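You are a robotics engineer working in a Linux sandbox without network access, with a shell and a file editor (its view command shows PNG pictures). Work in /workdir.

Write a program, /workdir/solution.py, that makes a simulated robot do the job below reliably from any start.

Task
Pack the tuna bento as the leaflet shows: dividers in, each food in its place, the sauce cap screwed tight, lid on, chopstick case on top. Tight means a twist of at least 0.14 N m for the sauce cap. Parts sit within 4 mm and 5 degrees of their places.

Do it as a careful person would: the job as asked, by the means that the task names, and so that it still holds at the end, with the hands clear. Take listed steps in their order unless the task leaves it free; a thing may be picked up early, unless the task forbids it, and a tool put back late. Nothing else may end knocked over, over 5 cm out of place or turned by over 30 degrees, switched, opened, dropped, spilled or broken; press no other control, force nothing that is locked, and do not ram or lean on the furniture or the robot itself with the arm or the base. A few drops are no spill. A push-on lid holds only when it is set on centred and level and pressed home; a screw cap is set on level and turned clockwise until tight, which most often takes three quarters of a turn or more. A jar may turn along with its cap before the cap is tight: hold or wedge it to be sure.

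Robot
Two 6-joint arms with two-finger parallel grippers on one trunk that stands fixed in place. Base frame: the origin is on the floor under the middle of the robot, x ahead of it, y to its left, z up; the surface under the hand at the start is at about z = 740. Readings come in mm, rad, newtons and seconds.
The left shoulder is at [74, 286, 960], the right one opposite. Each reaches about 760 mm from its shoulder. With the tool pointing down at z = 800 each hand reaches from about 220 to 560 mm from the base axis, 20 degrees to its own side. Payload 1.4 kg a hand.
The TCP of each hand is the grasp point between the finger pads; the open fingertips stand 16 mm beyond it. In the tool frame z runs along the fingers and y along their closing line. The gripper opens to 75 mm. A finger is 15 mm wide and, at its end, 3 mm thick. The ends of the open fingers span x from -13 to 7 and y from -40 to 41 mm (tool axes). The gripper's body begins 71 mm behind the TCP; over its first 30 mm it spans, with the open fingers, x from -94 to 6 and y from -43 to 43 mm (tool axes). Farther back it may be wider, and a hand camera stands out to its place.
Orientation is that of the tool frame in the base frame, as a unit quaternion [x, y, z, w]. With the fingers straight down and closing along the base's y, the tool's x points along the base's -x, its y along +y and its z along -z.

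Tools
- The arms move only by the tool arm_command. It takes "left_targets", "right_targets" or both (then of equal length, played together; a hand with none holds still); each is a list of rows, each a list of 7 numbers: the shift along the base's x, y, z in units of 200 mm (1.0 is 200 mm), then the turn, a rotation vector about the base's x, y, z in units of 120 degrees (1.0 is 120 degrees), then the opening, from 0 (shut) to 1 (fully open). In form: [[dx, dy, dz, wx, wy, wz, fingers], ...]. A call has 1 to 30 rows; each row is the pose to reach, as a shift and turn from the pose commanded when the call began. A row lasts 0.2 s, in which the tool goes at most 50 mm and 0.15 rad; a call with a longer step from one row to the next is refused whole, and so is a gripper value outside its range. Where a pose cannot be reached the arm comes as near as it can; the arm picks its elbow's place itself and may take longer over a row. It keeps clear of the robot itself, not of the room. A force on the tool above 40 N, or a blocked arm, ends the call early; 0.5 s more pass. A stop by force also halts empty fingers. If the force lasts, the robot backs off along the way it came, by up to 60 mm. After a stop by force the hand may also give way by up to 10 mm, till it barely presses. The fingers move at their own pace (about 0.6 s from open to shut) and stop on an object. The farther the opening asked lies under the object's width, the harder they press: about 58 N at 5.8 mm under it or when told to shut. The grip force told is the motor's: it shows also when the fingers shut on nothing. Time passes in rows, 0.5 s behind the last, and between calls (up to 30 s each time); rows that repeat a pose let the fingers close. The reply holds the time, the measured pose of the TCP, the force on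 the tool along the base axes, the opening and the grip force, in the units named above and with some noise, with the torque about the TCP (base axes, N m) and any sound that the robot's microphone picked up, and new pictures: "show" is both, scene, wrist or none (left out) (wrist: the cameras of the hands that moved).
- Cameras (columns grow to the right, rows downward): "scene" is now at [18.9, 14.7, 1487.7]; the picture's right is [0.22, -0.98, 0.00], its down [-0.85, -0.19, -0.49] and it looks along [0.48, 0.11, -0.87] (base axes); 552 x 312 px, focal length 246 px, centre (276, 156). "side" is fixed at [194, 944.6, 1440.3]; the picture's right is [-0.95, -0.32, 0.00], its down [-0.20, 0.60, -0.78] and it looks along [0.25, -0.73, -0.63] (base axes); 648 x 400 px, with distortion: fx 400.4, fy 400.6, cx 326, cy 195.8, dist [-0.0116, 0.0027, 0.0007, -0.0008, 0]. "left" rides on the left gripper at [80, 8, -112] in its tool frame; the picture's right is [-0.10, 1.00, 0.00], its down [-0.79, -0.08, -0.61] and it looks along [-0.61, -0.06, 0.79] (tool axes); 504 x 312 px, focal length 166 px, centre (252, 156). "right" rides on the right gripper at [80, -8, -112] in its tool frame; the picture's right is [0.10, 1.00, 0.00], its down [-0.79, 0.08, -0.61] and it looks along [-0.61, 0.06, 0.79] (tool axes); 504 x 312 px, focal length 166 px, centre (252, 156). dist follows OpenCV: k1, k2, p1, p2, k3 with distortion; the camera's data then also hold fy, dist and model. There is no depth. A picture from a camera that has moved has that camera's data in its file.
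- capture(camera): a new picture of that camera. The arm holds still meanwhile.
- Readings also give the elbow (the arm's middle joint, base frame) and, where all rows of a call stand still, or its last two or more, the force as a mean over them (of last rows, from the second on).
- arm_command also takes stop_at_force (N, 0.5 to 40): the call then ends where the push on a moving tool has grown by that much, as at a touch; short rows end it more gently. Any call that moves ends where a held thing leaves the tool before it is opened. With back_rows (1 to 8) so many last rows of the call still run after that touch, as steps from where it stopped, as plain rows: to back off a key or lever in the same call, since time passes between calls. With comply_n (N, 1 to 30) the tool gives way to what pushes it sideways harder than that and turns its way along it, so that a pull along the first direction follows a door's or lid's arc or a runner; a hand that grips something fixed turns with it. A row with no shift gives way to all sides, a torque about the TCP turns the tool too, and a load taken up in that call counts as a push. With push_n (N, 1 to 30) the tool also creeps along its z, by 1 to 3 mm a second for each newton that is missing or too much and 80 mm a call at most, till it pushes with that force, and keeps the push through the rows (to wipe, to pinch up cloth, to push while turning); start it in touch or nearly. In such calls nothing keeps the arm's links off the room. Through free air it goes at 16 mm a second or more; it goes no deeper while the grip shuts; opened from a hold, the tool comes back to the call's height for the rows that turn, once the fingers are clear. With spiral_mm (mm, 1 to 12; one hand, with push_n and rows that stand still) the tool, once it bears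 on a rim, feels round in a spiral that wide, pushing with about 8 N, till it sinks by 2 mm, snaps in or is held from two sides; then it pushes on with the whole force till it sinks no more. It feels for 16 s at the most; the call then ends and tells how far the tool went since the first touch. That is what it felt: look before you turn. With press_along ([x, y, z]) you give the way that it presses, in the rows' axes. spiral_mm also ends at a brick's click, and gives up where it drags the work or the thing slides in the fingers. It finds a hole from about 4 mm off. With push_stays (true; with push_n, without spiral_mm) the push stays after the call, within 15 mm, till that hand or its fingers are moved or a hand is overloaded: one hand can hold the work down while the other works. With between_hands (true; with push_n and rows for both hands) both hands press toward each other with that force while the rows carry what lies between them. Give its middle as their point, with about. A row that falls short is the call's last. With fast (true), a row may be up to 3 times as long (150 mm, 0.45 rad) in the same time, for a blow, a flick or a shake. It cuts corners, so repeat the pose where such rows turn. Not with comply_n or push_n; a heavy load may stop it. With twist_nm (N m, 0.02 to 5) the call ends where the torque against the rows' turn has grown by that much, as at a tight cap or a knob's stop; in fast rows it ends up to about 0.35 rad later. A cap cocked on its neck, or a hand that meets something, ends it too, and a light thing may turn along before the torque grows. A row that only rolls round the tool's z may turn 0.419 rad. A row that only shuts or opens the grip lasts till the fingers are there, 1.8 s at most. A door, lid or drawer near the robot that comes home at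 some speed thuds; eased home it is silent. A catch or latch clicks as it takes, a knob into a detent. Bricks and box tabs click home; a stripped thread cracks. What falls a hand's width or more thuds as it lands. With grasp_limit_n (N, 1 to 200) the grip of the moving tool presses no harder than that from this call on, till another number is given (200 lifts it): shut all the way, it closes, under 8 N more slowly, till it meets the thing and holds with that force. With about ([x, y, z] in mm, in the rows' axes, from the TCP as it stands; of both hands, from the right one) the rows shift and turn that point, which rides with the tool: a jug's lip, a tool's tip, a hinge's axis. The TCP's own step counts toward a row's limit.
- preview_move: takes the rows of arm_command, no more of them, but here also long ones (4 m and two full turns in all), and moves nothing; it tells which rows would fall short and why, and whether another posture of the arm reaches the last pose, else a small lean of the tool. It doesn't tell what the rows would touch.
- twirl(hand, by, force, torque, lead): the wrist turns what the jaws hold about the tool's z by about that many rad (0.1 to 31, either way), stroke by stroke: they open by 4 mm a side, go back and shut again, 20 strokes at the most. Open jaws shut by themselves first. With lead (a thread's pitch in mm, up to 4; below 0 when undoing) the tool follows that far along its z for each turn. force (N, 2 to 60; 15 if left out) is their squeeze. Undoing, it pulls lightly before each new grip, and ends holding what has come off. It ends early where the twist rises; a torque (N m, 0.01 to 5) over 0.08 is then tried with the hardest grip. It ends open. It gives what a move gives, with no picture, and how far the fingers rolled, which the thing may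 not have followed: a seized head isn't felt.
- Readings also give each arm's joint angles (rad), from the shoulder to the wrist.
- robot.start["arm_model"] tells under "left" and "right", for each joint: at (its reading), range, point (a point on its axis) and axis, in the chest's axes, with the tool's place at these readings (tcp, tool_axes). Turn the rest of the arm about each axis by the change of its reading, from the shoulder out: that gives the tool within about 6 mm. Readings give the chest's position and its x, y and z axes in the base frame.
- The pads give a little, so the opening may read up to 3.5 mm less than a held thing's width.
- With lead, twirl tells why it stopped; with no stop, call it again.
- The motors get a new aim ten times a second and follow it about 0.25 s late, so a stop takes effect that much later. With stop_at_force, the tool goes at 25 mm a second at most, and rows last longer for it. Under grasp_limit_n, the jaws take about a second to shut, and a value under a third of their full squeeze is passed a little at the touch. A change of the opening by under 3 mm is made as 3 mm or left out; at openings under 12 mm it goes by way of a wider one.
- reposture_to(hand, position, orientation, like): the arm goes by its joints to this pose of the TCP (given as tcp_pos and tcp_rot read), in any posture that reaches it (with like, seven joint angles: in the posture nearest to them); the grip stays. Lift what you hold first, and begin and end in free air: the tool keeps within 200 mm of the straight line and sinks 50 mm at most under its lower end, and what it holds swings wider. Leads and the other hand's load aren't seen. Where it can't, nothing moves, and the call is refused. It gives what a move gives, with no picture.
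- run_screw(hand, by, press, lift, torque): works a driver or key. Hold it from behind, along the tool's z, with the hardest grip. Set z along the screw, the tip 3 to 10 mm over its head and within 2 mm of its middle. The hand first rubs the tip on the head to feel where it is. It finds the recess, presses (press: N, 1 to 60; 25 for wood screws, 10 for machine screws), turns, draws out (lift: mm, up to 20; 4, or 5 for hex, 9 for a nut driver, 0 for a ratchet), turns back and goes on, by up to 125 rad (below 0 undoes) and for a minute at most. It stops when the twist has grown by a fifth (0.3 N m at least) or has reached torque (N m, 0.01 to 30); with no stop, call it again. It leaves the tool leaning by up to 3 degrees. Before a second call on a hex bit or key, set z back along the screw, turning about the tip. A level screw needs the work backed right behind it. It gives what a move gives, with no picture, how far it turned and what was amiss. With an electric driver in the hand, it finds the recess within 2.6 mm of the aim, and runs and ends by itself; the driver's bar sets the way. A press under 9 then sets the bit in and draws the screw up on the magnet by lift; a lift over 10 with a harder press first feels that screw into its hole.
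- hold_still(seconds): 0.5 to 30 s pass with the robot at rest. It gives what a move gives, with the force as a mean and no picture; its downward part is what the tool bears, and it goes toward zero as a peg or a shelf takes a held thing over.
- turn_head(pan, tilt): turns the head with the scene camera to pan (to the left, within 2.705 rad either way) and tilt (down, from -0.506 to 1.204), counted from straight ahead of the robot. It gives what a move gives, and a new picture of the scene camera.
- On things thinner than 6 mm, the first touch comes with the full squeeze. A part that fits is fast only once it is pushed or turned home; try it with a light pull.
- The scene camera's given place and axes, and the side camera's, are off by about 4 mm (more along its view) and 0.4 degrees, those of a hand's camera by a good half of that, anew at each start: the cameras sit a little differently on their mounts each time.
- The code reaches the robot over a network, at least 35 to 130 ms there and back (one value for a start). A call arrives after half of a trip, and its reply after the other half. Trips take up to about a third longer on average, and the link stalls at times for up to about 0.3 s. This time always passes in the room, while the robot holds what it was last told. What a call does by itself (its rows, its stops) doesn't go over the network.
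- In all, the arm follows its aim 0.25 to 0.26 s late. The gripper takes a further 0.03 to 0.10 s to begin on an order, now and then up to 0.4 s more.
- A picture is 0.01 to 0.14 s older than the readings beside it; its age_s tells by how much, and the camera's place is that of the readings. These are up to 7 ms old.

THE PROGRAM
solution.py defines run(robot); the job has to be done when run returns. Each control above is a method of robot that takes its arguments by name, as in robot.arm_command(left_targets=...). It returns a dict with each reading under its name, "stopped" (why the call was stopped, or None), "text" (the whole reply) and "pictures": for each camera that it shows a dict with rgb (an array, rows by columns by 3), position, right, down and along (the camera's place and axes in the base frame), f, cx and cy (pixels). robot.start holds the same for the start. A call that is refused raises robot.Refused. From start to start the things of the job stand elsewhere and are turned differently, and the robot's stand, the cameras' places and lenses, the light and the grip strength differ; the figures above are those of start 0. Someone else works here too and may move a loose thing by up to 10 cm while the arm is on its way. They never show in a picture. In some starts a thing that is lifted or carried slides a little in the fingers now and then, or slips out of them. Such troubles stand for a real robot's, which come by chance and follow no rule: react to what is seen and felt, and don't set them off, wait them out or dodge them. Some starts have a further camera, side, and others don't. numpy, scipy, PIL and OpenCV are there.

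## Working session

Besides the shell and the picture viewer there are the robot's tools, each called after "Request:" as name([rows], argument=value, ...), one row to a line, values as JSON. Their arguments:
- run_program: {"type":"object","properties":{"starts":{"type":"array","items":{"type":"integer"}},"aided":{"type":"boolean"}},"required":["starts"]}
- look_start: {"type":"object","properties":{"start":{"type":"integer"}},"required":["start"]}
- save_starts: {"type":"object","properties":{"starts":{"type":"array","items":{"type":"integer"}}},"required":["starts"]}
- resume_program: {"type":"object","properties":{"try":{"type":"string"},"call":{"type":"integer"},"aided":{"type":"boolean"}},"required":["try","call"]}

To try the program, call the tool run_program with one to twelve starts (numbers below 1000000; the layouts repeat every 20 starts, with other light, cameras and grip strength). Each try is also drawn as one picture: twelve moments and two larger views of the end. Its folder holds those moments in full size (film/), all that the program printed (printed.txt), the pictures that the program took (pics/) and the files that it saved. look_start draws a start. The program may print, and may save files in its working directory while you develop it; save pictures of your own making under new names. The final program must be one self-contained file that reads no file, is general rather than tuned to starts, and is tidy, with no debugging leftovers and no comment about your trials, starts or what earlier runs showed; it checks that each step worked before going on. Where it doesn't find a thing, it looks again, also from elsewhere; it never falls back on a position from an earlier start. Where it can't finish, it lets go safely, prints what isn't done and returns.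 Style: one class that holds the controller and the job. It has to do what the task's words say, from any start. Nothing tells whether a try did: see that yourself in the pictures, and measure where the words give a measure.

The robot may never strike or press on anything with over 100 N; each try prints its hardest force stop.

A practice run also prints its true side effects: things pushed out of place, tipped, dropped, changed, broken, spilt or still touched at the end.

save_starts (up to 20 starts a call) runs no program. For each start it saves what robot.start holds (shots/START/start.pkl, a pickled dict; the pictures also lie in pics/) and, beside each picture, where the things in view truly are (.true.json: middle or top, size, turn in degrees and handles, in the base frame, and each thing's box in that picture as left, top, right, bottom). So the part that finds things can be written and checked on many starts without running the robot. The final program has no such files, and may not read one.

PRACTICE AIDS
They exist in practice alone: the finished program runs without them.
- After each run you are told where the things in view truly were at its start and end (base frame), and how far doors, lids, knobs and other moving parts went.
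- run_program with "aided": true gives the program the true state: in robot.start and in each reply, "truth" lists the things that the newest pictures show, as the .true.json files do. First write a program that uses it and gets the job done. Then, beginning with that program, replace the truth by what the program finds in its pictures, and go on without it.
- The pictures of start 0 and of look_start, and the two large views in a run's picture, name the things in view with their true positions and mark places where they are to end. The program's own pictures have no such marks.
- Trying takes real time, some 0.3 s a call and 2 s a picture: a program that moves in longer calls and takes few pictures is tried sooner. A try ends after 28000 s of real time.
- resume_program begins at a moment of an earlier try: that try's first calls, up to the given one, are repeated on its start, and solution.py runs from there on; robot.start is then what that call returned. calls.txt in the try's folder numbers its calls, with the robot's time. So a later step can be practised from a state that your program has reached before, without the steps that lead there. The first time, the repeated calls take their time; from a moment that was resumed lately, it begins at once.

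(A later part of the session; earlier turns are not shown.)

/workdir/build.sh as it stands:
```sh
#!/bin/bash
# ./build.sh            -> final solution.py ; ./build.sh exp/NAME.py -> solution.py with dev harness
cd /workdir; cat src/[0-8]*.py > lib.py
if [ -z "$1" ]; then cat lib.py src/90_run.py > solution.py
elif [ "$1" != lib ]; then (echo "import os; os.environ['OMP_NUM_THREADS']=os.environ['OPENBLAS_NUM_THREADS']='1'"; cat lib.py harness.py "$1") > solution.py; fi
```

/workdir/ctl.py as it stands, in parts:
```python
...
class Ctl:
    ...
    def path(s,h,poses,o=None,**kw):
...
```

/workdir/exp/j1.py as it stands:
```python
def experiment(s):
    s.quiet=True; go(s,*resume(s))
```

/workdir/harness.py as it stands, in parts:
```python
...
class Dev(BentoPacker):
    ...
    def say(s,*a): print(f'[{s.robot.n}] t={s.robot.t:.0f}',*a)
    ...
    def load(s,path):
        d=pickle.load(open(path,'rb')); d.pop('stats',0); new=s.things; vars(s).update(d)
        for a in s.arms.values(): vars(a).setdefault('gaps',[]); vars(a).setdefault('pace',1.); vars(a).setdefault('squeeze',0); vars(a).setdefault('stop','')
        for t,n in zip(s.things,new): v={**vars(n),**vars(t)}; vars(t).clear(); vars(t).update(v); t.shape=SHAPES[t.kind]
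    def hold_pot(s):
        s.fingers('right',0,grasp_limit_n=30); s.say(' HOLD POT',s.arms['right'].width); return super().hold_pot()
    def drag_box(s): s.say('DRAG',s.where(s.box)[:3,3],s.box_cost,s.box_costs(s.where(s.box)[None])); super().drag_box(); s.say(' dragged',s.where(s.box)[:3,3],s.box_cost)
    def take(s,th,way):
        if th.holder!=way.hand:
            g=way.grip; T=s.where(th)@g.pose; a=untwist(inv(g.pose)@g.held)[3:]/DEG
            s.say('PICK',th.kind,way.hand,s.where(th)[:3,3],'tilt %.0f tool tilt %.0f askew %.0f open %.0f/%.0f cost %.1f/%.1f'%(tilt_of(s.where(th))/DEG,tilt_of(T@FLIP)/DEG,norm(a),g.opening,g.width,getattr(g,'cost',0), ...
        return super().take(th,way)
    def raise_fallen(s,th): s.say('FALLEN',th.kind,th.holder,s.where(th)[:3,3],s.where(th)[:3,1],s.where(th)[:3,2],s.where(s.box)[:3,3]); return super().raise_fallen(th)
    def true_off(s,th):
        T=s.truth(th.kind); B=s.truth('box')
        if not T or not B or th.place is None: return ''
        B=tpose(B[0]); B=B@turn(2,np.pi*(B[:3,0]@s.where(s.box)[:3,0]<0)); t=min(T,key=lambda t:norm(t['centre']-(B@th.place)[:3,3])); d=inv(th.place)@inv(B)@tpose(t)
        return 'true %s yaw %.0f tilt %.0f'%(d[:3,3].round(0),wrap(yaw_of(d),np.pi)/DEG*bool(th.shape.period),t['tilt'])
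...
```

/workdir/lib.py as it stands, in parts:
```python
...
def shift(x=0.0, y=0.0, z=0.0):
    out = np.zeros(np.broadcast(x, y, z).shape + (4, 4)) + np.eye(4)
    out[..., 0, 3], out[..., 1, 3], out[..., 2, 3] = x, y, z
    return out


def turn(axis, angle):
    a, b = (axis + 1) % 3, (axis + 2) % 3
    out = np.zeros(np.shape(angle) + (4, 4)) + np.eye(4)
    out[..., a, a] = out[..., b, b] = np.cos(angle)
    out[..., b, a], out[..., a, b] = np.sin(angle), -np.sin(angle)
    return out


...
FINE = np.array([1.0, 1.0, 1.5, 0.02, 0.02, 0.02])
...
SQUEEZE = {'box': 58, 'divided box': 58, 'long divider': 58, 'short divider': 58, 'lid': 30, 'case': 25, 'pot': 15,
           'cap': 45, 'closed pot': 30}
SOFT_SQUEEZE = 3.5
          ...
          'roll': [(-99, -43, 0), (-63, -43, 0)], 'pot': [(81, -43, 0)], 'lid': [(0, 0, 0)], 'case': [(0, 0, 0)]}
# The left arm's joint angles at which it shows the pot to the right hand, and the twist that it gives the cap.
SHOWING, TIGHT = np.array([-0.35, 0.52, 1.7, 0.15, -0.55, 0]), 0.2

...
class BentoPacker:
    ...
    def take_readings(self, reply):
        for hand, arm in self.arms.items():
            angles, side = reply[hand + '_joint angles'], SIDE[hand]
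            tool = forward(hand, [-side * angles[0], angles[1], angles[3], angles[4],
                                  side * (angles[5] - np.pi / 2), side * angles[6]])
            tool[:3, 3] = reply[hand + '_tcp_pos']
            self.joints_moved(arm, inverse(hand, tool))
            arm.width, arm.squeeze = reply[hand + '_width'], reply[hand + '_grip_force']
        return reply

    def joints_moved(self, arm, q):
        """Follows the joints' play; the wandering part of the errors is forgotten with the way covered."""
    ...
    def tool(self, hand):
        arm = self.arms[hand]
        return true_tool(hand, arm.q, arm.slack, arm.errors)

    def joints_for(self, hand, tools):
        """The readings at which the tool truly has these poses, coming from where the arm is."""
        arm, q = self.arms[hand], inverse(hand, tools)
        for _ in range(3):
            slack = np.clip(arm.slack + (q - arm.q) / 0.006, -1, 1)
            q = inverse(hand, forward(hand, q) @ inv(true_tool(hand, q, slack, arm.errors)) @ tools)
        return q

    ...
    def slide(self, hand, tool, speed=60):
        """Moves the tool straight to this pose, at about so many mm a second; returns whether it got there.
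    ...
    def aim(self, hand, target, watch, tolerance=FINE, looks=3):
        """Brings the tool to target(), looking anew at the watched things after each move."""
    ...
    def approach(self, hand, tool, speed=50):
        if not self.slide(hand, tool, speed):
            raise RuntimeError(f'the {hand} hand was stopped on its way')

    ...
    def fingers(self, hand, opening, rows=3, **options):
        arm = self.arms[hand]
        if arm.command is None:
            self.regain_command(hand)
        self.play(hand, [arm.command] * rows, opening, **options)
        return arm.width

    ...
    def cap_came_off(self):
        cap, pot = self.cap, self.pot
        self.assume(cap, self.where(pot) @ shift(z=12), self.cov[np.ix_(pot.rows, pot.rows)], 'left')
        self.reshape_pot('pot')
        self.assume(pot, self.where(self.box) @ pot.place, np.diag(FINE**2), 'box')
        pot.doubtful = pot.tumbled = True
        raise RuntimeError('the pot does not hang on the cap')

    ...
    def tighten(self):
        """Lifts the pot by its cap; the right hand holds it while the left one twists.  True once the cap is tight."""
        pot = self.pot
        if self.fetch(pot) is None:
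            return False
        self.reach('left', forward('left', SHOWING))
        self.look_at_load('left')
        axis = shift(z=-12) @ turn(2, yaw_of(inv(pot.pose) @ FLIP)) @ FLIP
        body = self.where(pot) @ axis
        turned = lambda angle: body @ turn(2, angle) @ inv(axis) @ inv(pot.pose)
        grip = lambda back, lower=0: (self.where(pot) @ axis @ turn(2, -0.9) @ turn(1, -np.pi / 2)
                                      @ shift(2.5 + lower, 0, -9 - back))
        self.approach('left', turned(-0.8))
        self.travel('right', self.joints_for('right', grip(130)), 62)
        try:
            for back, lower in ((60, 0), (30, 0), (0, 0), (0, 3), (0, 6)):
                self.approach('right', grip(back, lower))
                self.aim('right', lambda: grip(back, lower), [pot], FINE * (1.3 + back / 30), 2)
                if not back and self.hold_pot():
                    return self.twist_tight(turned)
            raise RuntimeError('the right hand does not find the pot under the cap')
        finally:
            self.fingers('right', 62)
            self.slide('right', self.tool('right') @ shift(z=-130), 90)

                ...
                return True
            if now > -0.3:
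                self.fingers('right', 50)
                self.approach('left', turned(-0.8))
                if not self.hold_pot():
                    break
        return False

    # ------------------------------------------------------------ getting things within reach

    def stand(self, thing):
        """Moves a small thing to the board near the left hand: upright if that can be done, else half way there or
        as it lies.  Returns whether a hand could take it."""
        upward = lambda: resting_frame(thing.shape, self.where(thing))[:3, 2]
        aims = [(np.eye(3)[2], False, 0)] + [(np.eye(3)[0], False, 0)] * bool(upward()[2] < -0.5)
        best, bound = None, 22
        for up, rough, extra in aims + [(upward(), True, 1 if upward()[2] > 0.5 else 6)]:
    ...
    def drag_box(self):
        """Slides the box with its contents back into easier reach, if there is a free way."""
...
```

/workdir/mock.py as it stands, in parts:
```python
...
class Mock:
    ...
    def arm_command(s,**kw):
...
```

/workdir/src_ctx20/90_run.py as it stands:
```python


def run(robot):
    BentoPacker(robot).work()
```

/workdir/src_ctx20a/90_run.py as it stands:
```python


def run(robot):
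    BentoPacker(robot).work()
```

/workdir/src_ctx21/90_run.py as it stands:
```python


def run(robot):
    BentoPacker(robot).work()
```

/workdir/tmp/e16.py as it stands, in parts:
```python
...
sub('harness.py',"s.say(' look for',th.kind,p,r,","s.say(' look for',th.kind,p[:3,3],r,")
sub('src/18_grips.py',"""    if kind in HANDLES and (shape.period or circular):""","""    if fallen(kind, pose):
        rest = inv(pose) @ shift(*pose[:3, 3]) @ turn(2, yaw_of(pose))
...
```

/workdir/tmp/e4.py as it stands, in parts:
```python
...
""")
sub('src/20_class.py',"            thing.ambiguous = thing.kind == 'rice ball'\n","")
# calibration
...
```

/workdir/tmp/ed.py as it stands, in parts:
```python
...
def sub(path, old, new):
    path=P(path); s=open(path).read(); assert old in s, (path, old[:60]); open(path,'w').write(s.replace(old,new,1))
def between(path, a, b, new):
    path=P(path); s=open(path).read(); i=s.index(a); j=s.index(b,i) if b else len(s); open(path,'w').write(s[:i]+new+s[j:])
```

```bash
cd /workdir && cat > solution.py <<'E'
import numpy as np
from scipy.spatial.transform import Rotation as R
def run(robot):
    s = robot.start
    z = R.from_quat(s['left_tcp_rot']).as_matrix()[:, 2]
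    def odd(r): return {a: b for a, b in r.items() if 'sound' in a or 'hear' in a or (a == 'stopped' and b)} or ''
    def roll(a, n): return robot.arm_command(left_targets=[[0, 0, 0, *(z * b / np.radians(120)), 0] for b in np.r_[np.linspace(0, a, n + 1)[1:], a, a]])
    def right(w, n=3, **k): return robot.arm_command(right_targets=[[0] * 6 + [w / 75]] * n, **k)
    def regrip(a, w=32, f=20):
        right(50, 1); roll(-a, 5); r = right(w, grasp_limit_n=f); print('hold', w, f, r['right_width'], r['right_grip_force'], odd(r), end=' ')
    regrip(0.1)
    for stroke in range(10):
        n = 1 if stroke < 6 else 10
        for k in range(n):
            r = roll(0.5 / n, 6 if n == 1 else 1)
            print('%.0f/%.0f' % (-100 * z @ r['left_torque'], 100 * z @ r['right_torque']), odd(r), end='')
        print(r['right_width'], r['right_grip_force'])
        regrip(0.5, *[(32, 20), (31.5, 20), (31, 20)][stroke % 3])
E
```

```text
(no output)
```

Request:
resume_program(try="073_start779", call=1121)

```text
start 779: the program ran to its end; ended at 1956 s after 79 calls; force stops 0; side effects: bento pot is still touched; bento cap is still touched; picture: runs/080_start779/film.png
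truly, at the start (base frame, mm): bento box middle [530.0, 31.0, 777.0], turned -103.0 degrees; long divider middle [393.0, 20.0, 767.0], turned -90.0 degrees; bento lid middle [517.0, 400.0, 761.0], turned -47.0 degrees; short divider middle [355.0, 20.0, 767.0], turned -90.0 degrees; short divider middle [317.0, 20.0, 767.0], turned -90.0 degrees; rice ball middle [627.0, -202.0, 763.0], turned 118.0 degrees; omelette slice middle [534.0, -299.0, 761.0], turned -84.0 degrees; cucumber roll middle [327.0, -154.0, 762.0], turned -73.0 degrees; rice ball middle [512.0, -448.0, 755.0], turned -71.0 degrees; omelette slice middle [560.0, -365.0, 761.0], turned -90.0 degrees; cucumber roll middle [446.0, -152.0, 762.0], turned 128.0 degrees; seared tuna slice middle [480.0, -205.0, 758.0], turned -90.0 degrees; seared tuna slice middle [444.0, -260.0, 758.0], turned 95.0 degrees; seared tuna slice middle [450.0, -347.0, 758.0], turned 157.0 degrees; bean cup middle [400.0, -305.0, 763.0], turned -90.0 degrees; ginger cup middle [400.0, -370.0, 763.0], turned -90.0 degrees
truly, at the end (base frame, mm): bento box middle [495.0, 319.0, 777.0], turned -90.0 degrees; long divider middle [495.0, 318.0, 777.0], turned -90.0 degrees; bento lid middle [411.0, 576.0, 751.0], turned 0.0 degrees; short divider middle [496.0, 358.0, 777.0], turned 0.0 degrees; short divider middle [495.0, 278.0, 777.0], turned 0.0 degrees; rice ball middle [536.0, 418.0, 774.0], turned 88.0 degrees; omelette slice middle [538.0, 253.0, 771.0], turned -90.0 degrees; cucumber roll middle [453.0, 416.0, 772.0], turned 3.0 degrees; rice ball middle [535.0, 381.0, 774.0], turned -89.0 degrees; omelette slice middle [537.0, 221.0, 771.0], turned 90.0 degrees; cucumber roll middle [453.0, 380.0, 772.0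], turned 143.0 degrees; seared tuna slice middle [537.0, 341.0, 768.0], turned -91.0 degrees; seared tuna slice middle [537.0, 292.0, 768.0], turned 90.0 degrees; seared tuna slice middle [537.0, 316.0, 768.0], turned 90.0 degrees; bean cup middle [452.0, 338.0, 773.0], turned -15.0 degrees; ginger cup middle [451.0, 300.0, 773.0], turned -75.0 degrees
hold 32 20 35.4 19.2  7/2 33.8 16.5
hold 32 20 33.7 17.4  7/-1 33.3 16.1
hold 31.5 20 33.3 19.7  6/6 33.3 19.0
hold 31 20 33.2 17.8  5/-1 33.2 17.8
hold 32 20 34.7 19.5  8/8 33.5 14.6
hold 31.5 20 33.8 18.6  10/8 33.5 17.0
hold 31 20 33.7 17.3  14/9 16/17 20/17 19/17 19/18 22/18 26/15 28/24 26/22 31/17 33.8 17.9
hold 32 20 33.8 15.4  25/16 35/34 41/37 47/40 36/39 39/36 32/25 41/31 44/36 43/37 33.8 16.6
hold 31.5 20 33.3 15.9  21/14 50/34 56/47 53/40 50/45 40/35 33/30 41/36 53/37 53/38 33.5 17.2
hold 31 20 33.3 16.7  22/18 50/37 62/49 56/43 51/45 43/41 35/30 44/32 54/39 51/43 33.5 18.0
hold 32 20 33.5 13.7
```

```bash
cd /workdir && ./build.sh; head -12 runs/080_start779/printed.txt; cat tmp/ed.py; grep -n "def approach" -A14 src/*.py | cut -d- -f3-; grep -n "def attempt" -A32 src/40_job.py | cut -d- -f2-
```

```text
hold 32 20 35.4 19.2  7/2 33.8 16.5
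hold 32 20 33.7 17.4  7/-1 33.3 16.1
hold 31.5 20 33.3 19.7  6/6 33.3 19.0
hold 31 20 33.2 17.8  5/-1 33.2 17.8
hold 32 20 34.7 19.5  8/8 33.5 14.6
hold 31.5 20 33.8 18.6  10/8 33.5 17.0
hold 31 20 33.7 17.3  14/9 16/17 20/17 19/17 19/18 22/18 26/15 28/24 26/22 31/17 33.8 17.9
hold 32 20 33.8 15.4  25/16 35/34 41/37 47/40 36/39 39/36 32/25 41/31 44/36 43/37 33.8 16.6
hold 31.5 20 33.3 15.9  21/14 50/34 56/47 53/40 50/45 40/35 33/30 41/36 53/37 53/38 33.5 17.2
hold 31 20 33.3 16.7  22/18 50/37 62/49 56/43 51/45 43/41 35/30 44/32 54/39 51/43 33.5 18.0
hold 32 20 33.5 13.7  import os; os.chdir('/workdir')
P=lambda p: p if '/' in p or p.endswith('.py') else f'src/{p}.py'
def sub(path, old, new):
    path=P(path); s=open(path).read(); assert old in s, (path, old[:60]); open(path,'w').write(s.replace(old,new,1))
def between(path, a, b, new):
    path=P(path); s=open(path).read(); i=s.index(a); j=s.index(b,i) if b else len(s); open(path,'w').write(s[:i]+new+s[j:])
src/35_hands.py:251:    def approach(self, hand, tool, speed=50):
        if not self.slide(hand, tool, speed):
            raise RuntimeError(f'the {hand} hand was stopped on its way')

    def withdraw(self, hand, distance=HOVER):
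        """Draws the hand up.  At the end of its reach it goes partly along its fingers, or leans outward."""
        tool = self.tool(hand)
        axis = np.cross(unit(tool[:3, 3] - [60, 300 * SIDE[hand], tool[2, 3]]), [0, 0, 1]) @ tool[:3, :3]
        for lean in (0, 0.08, 0.16, 0.25, 0.4):
            for goal in (backed(tool, distance), backed(tool, distance / 2) @ shift(z=-distance / 2)):
                if self.slide(hand, goal @ twist(np.r_[0, 0, 0, lean * axis])):
                    return

    def fingers(self, hand, opening, rows=3, **options):
        arm = self.arms[hand]
572:    def attempt(self, name, step):
        """Repeats a step until it reports success, backing off after each setback."""
        for _ in range(30):
            try:
                if step():
                    return
            except self.setback as setback:
                print(f'{name}: {setback}')
                self.back_off()
        raise RuntimeError(f'{name} did not succeed')

    def back_off(self):
        """Lifts the hands off the work.  A large thing may have swung in the fingers, so it is lifted further."""
        for hand in SIDE:
            thing = self.held(hand)
            large = thing is not None and not thing.shape.small
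            if self.tool(hand)[2, 3] < BOARD_Z + 85 + 30 * large:
                with suppress(RuntimeError):
                    self.withdraw(hand, HOVER + 35 * large)
                if large:
                    self.cov[np.ix_(thing.rows, thing.rows)] += 16 * self.arms[hand].sliding

    def pack(self, kind):
        """Puts all things of a kind in their places, the nearest first."""
        for x, y, yaw in PLACES[kind]:
            free = [thing for thing in self.things if thing.kind == kind and thing.place is None]
            thing = max(free, key=lambda thing: -1e3 if thing.pose is None
                        else self.where(thing)[1, 3] - self.where(thing)[0, 3])
            z = LID_Z if thing is self.lid else self.box_level() - BOARD_Z - 27.5 + thing.shape.half[2]
            thing.place = self.front @ shift(x, y, z) @ turn(2, yaw * DEG)
            self.packed.append(thing)
            self.attempt(f'placing the {kind}', self.fill)
```

```bash
cd /workdir/tmp && cat > e1.py <<'E'
from ed import *
sub('40_job', '''        """Lifts the pot by its cap; the right hand holds it while the left one twists.  True once the cap is tight."""
''', '''        """Lifts the pot by its cap; the right hand holds it while the left one twists.  A finger that rubs on the cap
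        resists as well, so the cap counts as tight only when it has borne the twist again in a lower grip."""
''')
sub('40_job', "@ shift(2.5 + lower, 0, -9 - back))", "@ shift(6 + lower, 0, -9 - back))")
between('40_job', "        try:\n            for back, lower in ((60, 0)", "    # ------------------------------------------------------------ getting things within reach", '''        try:
            borne = 0
            for back, lower in ((60, 0), (30, 0), (0, 0), (0, 3), (0, 6)):
                self.approach('right', grip(back, lower))
                self.aim('right', lambda: grip(back, lower), [pot], FINE * (1.3 + back / 30), 2)
                borne += not back and self.twist_tight(turned, body[:3, 2])
                if borne == 2:
                    return True
            raise RuntimeError('the right hand gets no firm hold of the pot under the cap')
        finally:
            self.fingers('right', 62)
            self.slide('right', self.tool('right') @ shift(z=-130), 90)

    def hold_pot(self):
        """Closes the right hand gently on the thin pot.  False if it meets the cap, which is wider."""
        width = self.fingers('right', 31.3, grasp_limit_n=20)
        if self.arms['right'].squeeze < 3 and self.fingers('right', 0) < 5:
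            self.cap_came_off()
        return 32 < width < 35.9

    def twist_tight(self, turned, axis):
        """Twists stroke by stroke; True once the two wrists feel the full twist, or most of it all through a stroke."""
        for _ in range(24):
            held, twists = self.hold_pot(), [0]
            while held and len(twists) < 11 and twists[-1] < TIGHT:
                reply = self.follow('left', self.joints_for('left', turned([0.05 * len(twists) - 0.8])))
                if reply is None:
                    raise RuntimeError('the left hand was stopped in the twist')
                twists.append(np.subtract(reply['right_torque'], reply['left_torque']) @ axis / 2)
            self.fingers('right', 56)
            self.approach('left', turned(-0.8))
            if not held or twists[-1] >= TIGHT or np.median(twists) > 0.75 * TIGHT:
                return held
        return False

''')
sub('18_grips', "'closed pot': 30}", "'closed pot': 25}")
sub('18_grips', "and the twist that it gives the cap.\nSHOWING, TIGHT = np.array([-0.35, 0.52, 1.7, 0.15, -0.55, 0]), 0.2",
    "and the twist that the wrists read at a\n# tight cap, their own friction included.\nSHOWING, TIGHT = np.array([-0.35, 0.52, 1.7, 0.15, -0.55, 0]), 0.33")
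sub('20_class', '''            arm.width, arm.squeeze = reply[hand + '_width'], reply[hand + '_grip_force']
        return reply''', '''            arm.width, arm.squeeze = reply[hand + '_width'], reply[hand + '_grip_force']
        if 'crack' in str(reply.get('heard')):
            print('Something was heard to crack.')
        return reply''')
between('harness.py', "    def hold_pot(s):", "    def drag_box(s)", '''    def hold_pot(s):
        ok=super().hold_pot(); a=s.arms['right']; s.say(' HOLD POT',a.width,a.squeeze,ok); return ok
    def twist_tight(s,turned,axis):
        old=s.follow; T=[]
        def follow(h,path,*a,**k):
            r=old(h,path,*a,**k)
            if h=='left' and r is not None and s.arms['right'].squeeze>3: T.append('%.0f'%(50*np.subtract(r['right_torque'],r['left_torque'])@axis))
            elif T and T[-1]!='|': T.append('|')
            return r
        s.follow=follow
        try: ok=super().twist_tight(turned,axis); T.append(str(ok)); return ok
        finally: del s.follow; s.say(' TWIST',' '.join(T))
''')
E
python e1.py && cd .. && ./build.sh lib && awk 'length>120' lib.py | head; grep -n "def turn(" -A10 src/00_head.py; grep -n "def aim" -A22 src/35_hands.py | cut -d- -f2-;  grep -n "def slide" -A22 src/*.py | cut -d- -f3-; tail -32 src/40_job.py; cat runs/070_start739/pot.stamp; grep "state saved pot" runs/070_start739/log.txt; cat exp/j2.py exp/j3.py
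```

```text
29:def turn(axis, angle):
30-    a, b = (axis + 1) % 3, (axis + 2) % 3
31-    out = np.zeros(np.shape(angle) + (4, 4)) + np.eye(4)
32-    out[..., a, a] = out[..., b, b] = np.cos(angle)
33-    out[..., b, a], out[..., a, b] = np.sin(angle), -np.sin(angle)
34-    return out
35-
36-
37-def twist(step):
38-    """The pose for a shift and a rotation vector."""
39-    step = np.array(step, float)
237:    def aim(self, hand, target, watch, tolerance=FINE, looks=3):
        """Brings the tool to target(), looking anew at the watched things after each move."""
        self.look(hand, others=watch)
        for _ in range(looks):
            if abs(self.miss(hand, target()) / tolerance).max() < 1.2:
                break
            self.settle(hand, target(), tolerance)
            self.look(hand, others=watch)

    def reach(self, hand, tool, opening=None):
        self.use(hand)
        if not self.travel(hand, self.joints_for(hand, tool), opening):
            raise RuntimeError(f'the {hand} hand finds no free way')

    def approach(self, hand, tool, speed=50):
        if not self.slide(hand, tool, speed):
            raise RuntimeError(f'the {hand} hand was stopped on its way')

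    def withdraw(self, hand, distance=HOVER):
        """Draws the hand up.  At the end of its reach it goes partly along its fingers, or leans outward."""
        tool = self.tool(hand)
        axis = np.cross(unit(tool[:3, 3] - [60, 300 * SIDE[hand], tool[2, 3]]), [0, 0, 1]) @ tool[:3, :3]
        for lean in (0, 0.08, 0.16, 0.25, 0.4):
src/30_plan.py:74:    def slide(self, hand, tool, speed=60):
        """Moves the tool straight to this pose, at about so many mm a second; returns whether it got there.
        It goes on if a lightly held food is reported lost, but is still felt between the pads."""
        arm = self.arms[hand]
        for _ in range(8):
            if arm.command is None:
                self.regain_command(hand)
            path = self.joints_for(hand, straight(true_tool(hand, arm.goal, arm.slack, arm.errors), tool, speed / 5))
            if joint_margin(path[-1]) < -0.01:
                return False
            if self.follow(hand, np.clip(path, JOINT_LOW, JOINT_HIGH)):
                return True
            if 'left the tool' not in arm.stop:
                break
        return False

    def park(self, hand):
        if abs(self.arms[hand].q - PARKED[hand]).max() > 0.1:
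            self.travel(hand, PARKED[hand], 75)

    def use(self, hand):
        """Gets the other arm out of this one's way, unless it is handing a divider over."""
        for other in SIDE:
            return lambda: [self.pack(kind) for kind in kinds]

        return [('finding the things', lambda: self.attempt('looking over the table', self.survey)),
                ('setting the box ready', lambda: self.attempt('moving the box', self.place_box)),
                ('fitting the dividers', packing('long divider', 'short divider')),
                ('finding the front of the box', lambda: self.attempt('looking for the fan', self.face_fan)),
                ('filling the back row', packing('tuna', 'omelette', 'rice ball')),
                ('filling the front row', packing('ginger cup', 'bean cup', 'roll', 'pot')),
                ('screwing the cap tight', lambda: self.attempt('sealing the pot', self.seal_pot)),
                ('checking the filling', lambda: self.attempt('checking the filling', self.check_over)),
                ('pressing the lid on', packing('lid')),
                ('laying the chopstick case on top', packing('case'))]

    def clear_hands(self):
        """Puts down whatever is held and takes both hands away from the work."""
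        for hand in SIDE:
            with suppress(*self.setback):
                self.attempt('letting go', lambda: self.unload(hand) or self.held(hand) is None)
            with suppress(*self.setback):
                self.back_off()
                self.travel(hand, PARKED[hand], 75)

    def work(self):
        steps = self.steps()
        try:
            while steps:
                steps[0][1]()
                steps.pop(0)
            print('The bento is packed.')
        except Exception as trouble:
            print(f'Giving up: {trouble}. Not done: ' + '; '.join(name for name, _ in steps) + '.')
        self.clear_hands()
(1579.4, [453.7, 279.7, 866.1])[950] t=1579 state saved pot
def experiment(s):
    s.load('/workdir/runs/057_start626/omelette.state'); s.quiet=True
    for a in s.arms.values(): a.command=None
    s.take_readings(s.robot.start)
    th=max(s.of('rice ball'),key=lambda t:s.where(t)[1,3]); s.assume(th,shift(445,127,764.5),np.eye(6)); th.doubtful=th.tumbled=True
    s.say('=====','rice'); s.setbacks=s.sweeps=0; PLACES['rice ball']=PLACES['rice ball'][:1]; s.pack('rice ball')
def experiment(s):
    global SOFT_SQUEEZE
    s.quiet=True; todo=resume(s); n=s.layout() if 'survey' in todo else -1
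    if n in (2,4,7,13,14): todo=['survey','box','fan','lid','case']
    if n in (0,3,9): todo=['survey','box','fan','rice','rolls']
    if n in (1,): SOFT_SQUEEZE=40; todo=['survey','box','fan','omelette','cups','rolls','rice']
    go(s,*todo)
```

```bash
cd /workdir && cat > tmp/q1.py <<'E'
import sys,pickle,numpy as np; sys.path.insert(0,'/workdir')
from lib import *
st=pickle.load(open('/workdir/shots/'+sorted(__import__('os').listdir('/workdir/shots'))[0]+'/start.pkl','rb'))
class Fake:
    Refused=KeyError; start=st
s=BentoPacker(Fake()); n=[0]
def play(hand,commands,opening=None,**k):
    a=s.arms[hand]; a.command=a.q=np.array(commands[-1])
    if opening is not None: a.width,a.squeeze=(max(opening,34),18*(opening<34))
    n[0]+=hand=='left' and s.arms['right'].squeeze>3; T=0.08 if n[0]<25 else 0.45
    return dict(left_torque=list(-T*axis),right_torque=list(T*axis))
s.play=play; s.arms['left'].q=s.arms['left'].goal=s.arms['left'].command=SHOWING.copy(); s.arms['right'].command=s.arms['right'].q
body=s.tool('left'); axis=body[:3,2]; turned=lambda a: body@turn(2,a)
s.approach('left',turned(-0.8)); b=0; b+=not 0 and s.twist_tight(turned,axis); print(b,n,s.arms['left'].q,s.arms['right'].width); b+=not 30 and 1; print(b)
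E
python tmp/q1.py && ./build.sh exp/j1.py
```

```text
1 [25] [-0.27898689  0.59283809  1.7273893   0.10769393 -0.60700092  0.76023428] 56
1
```

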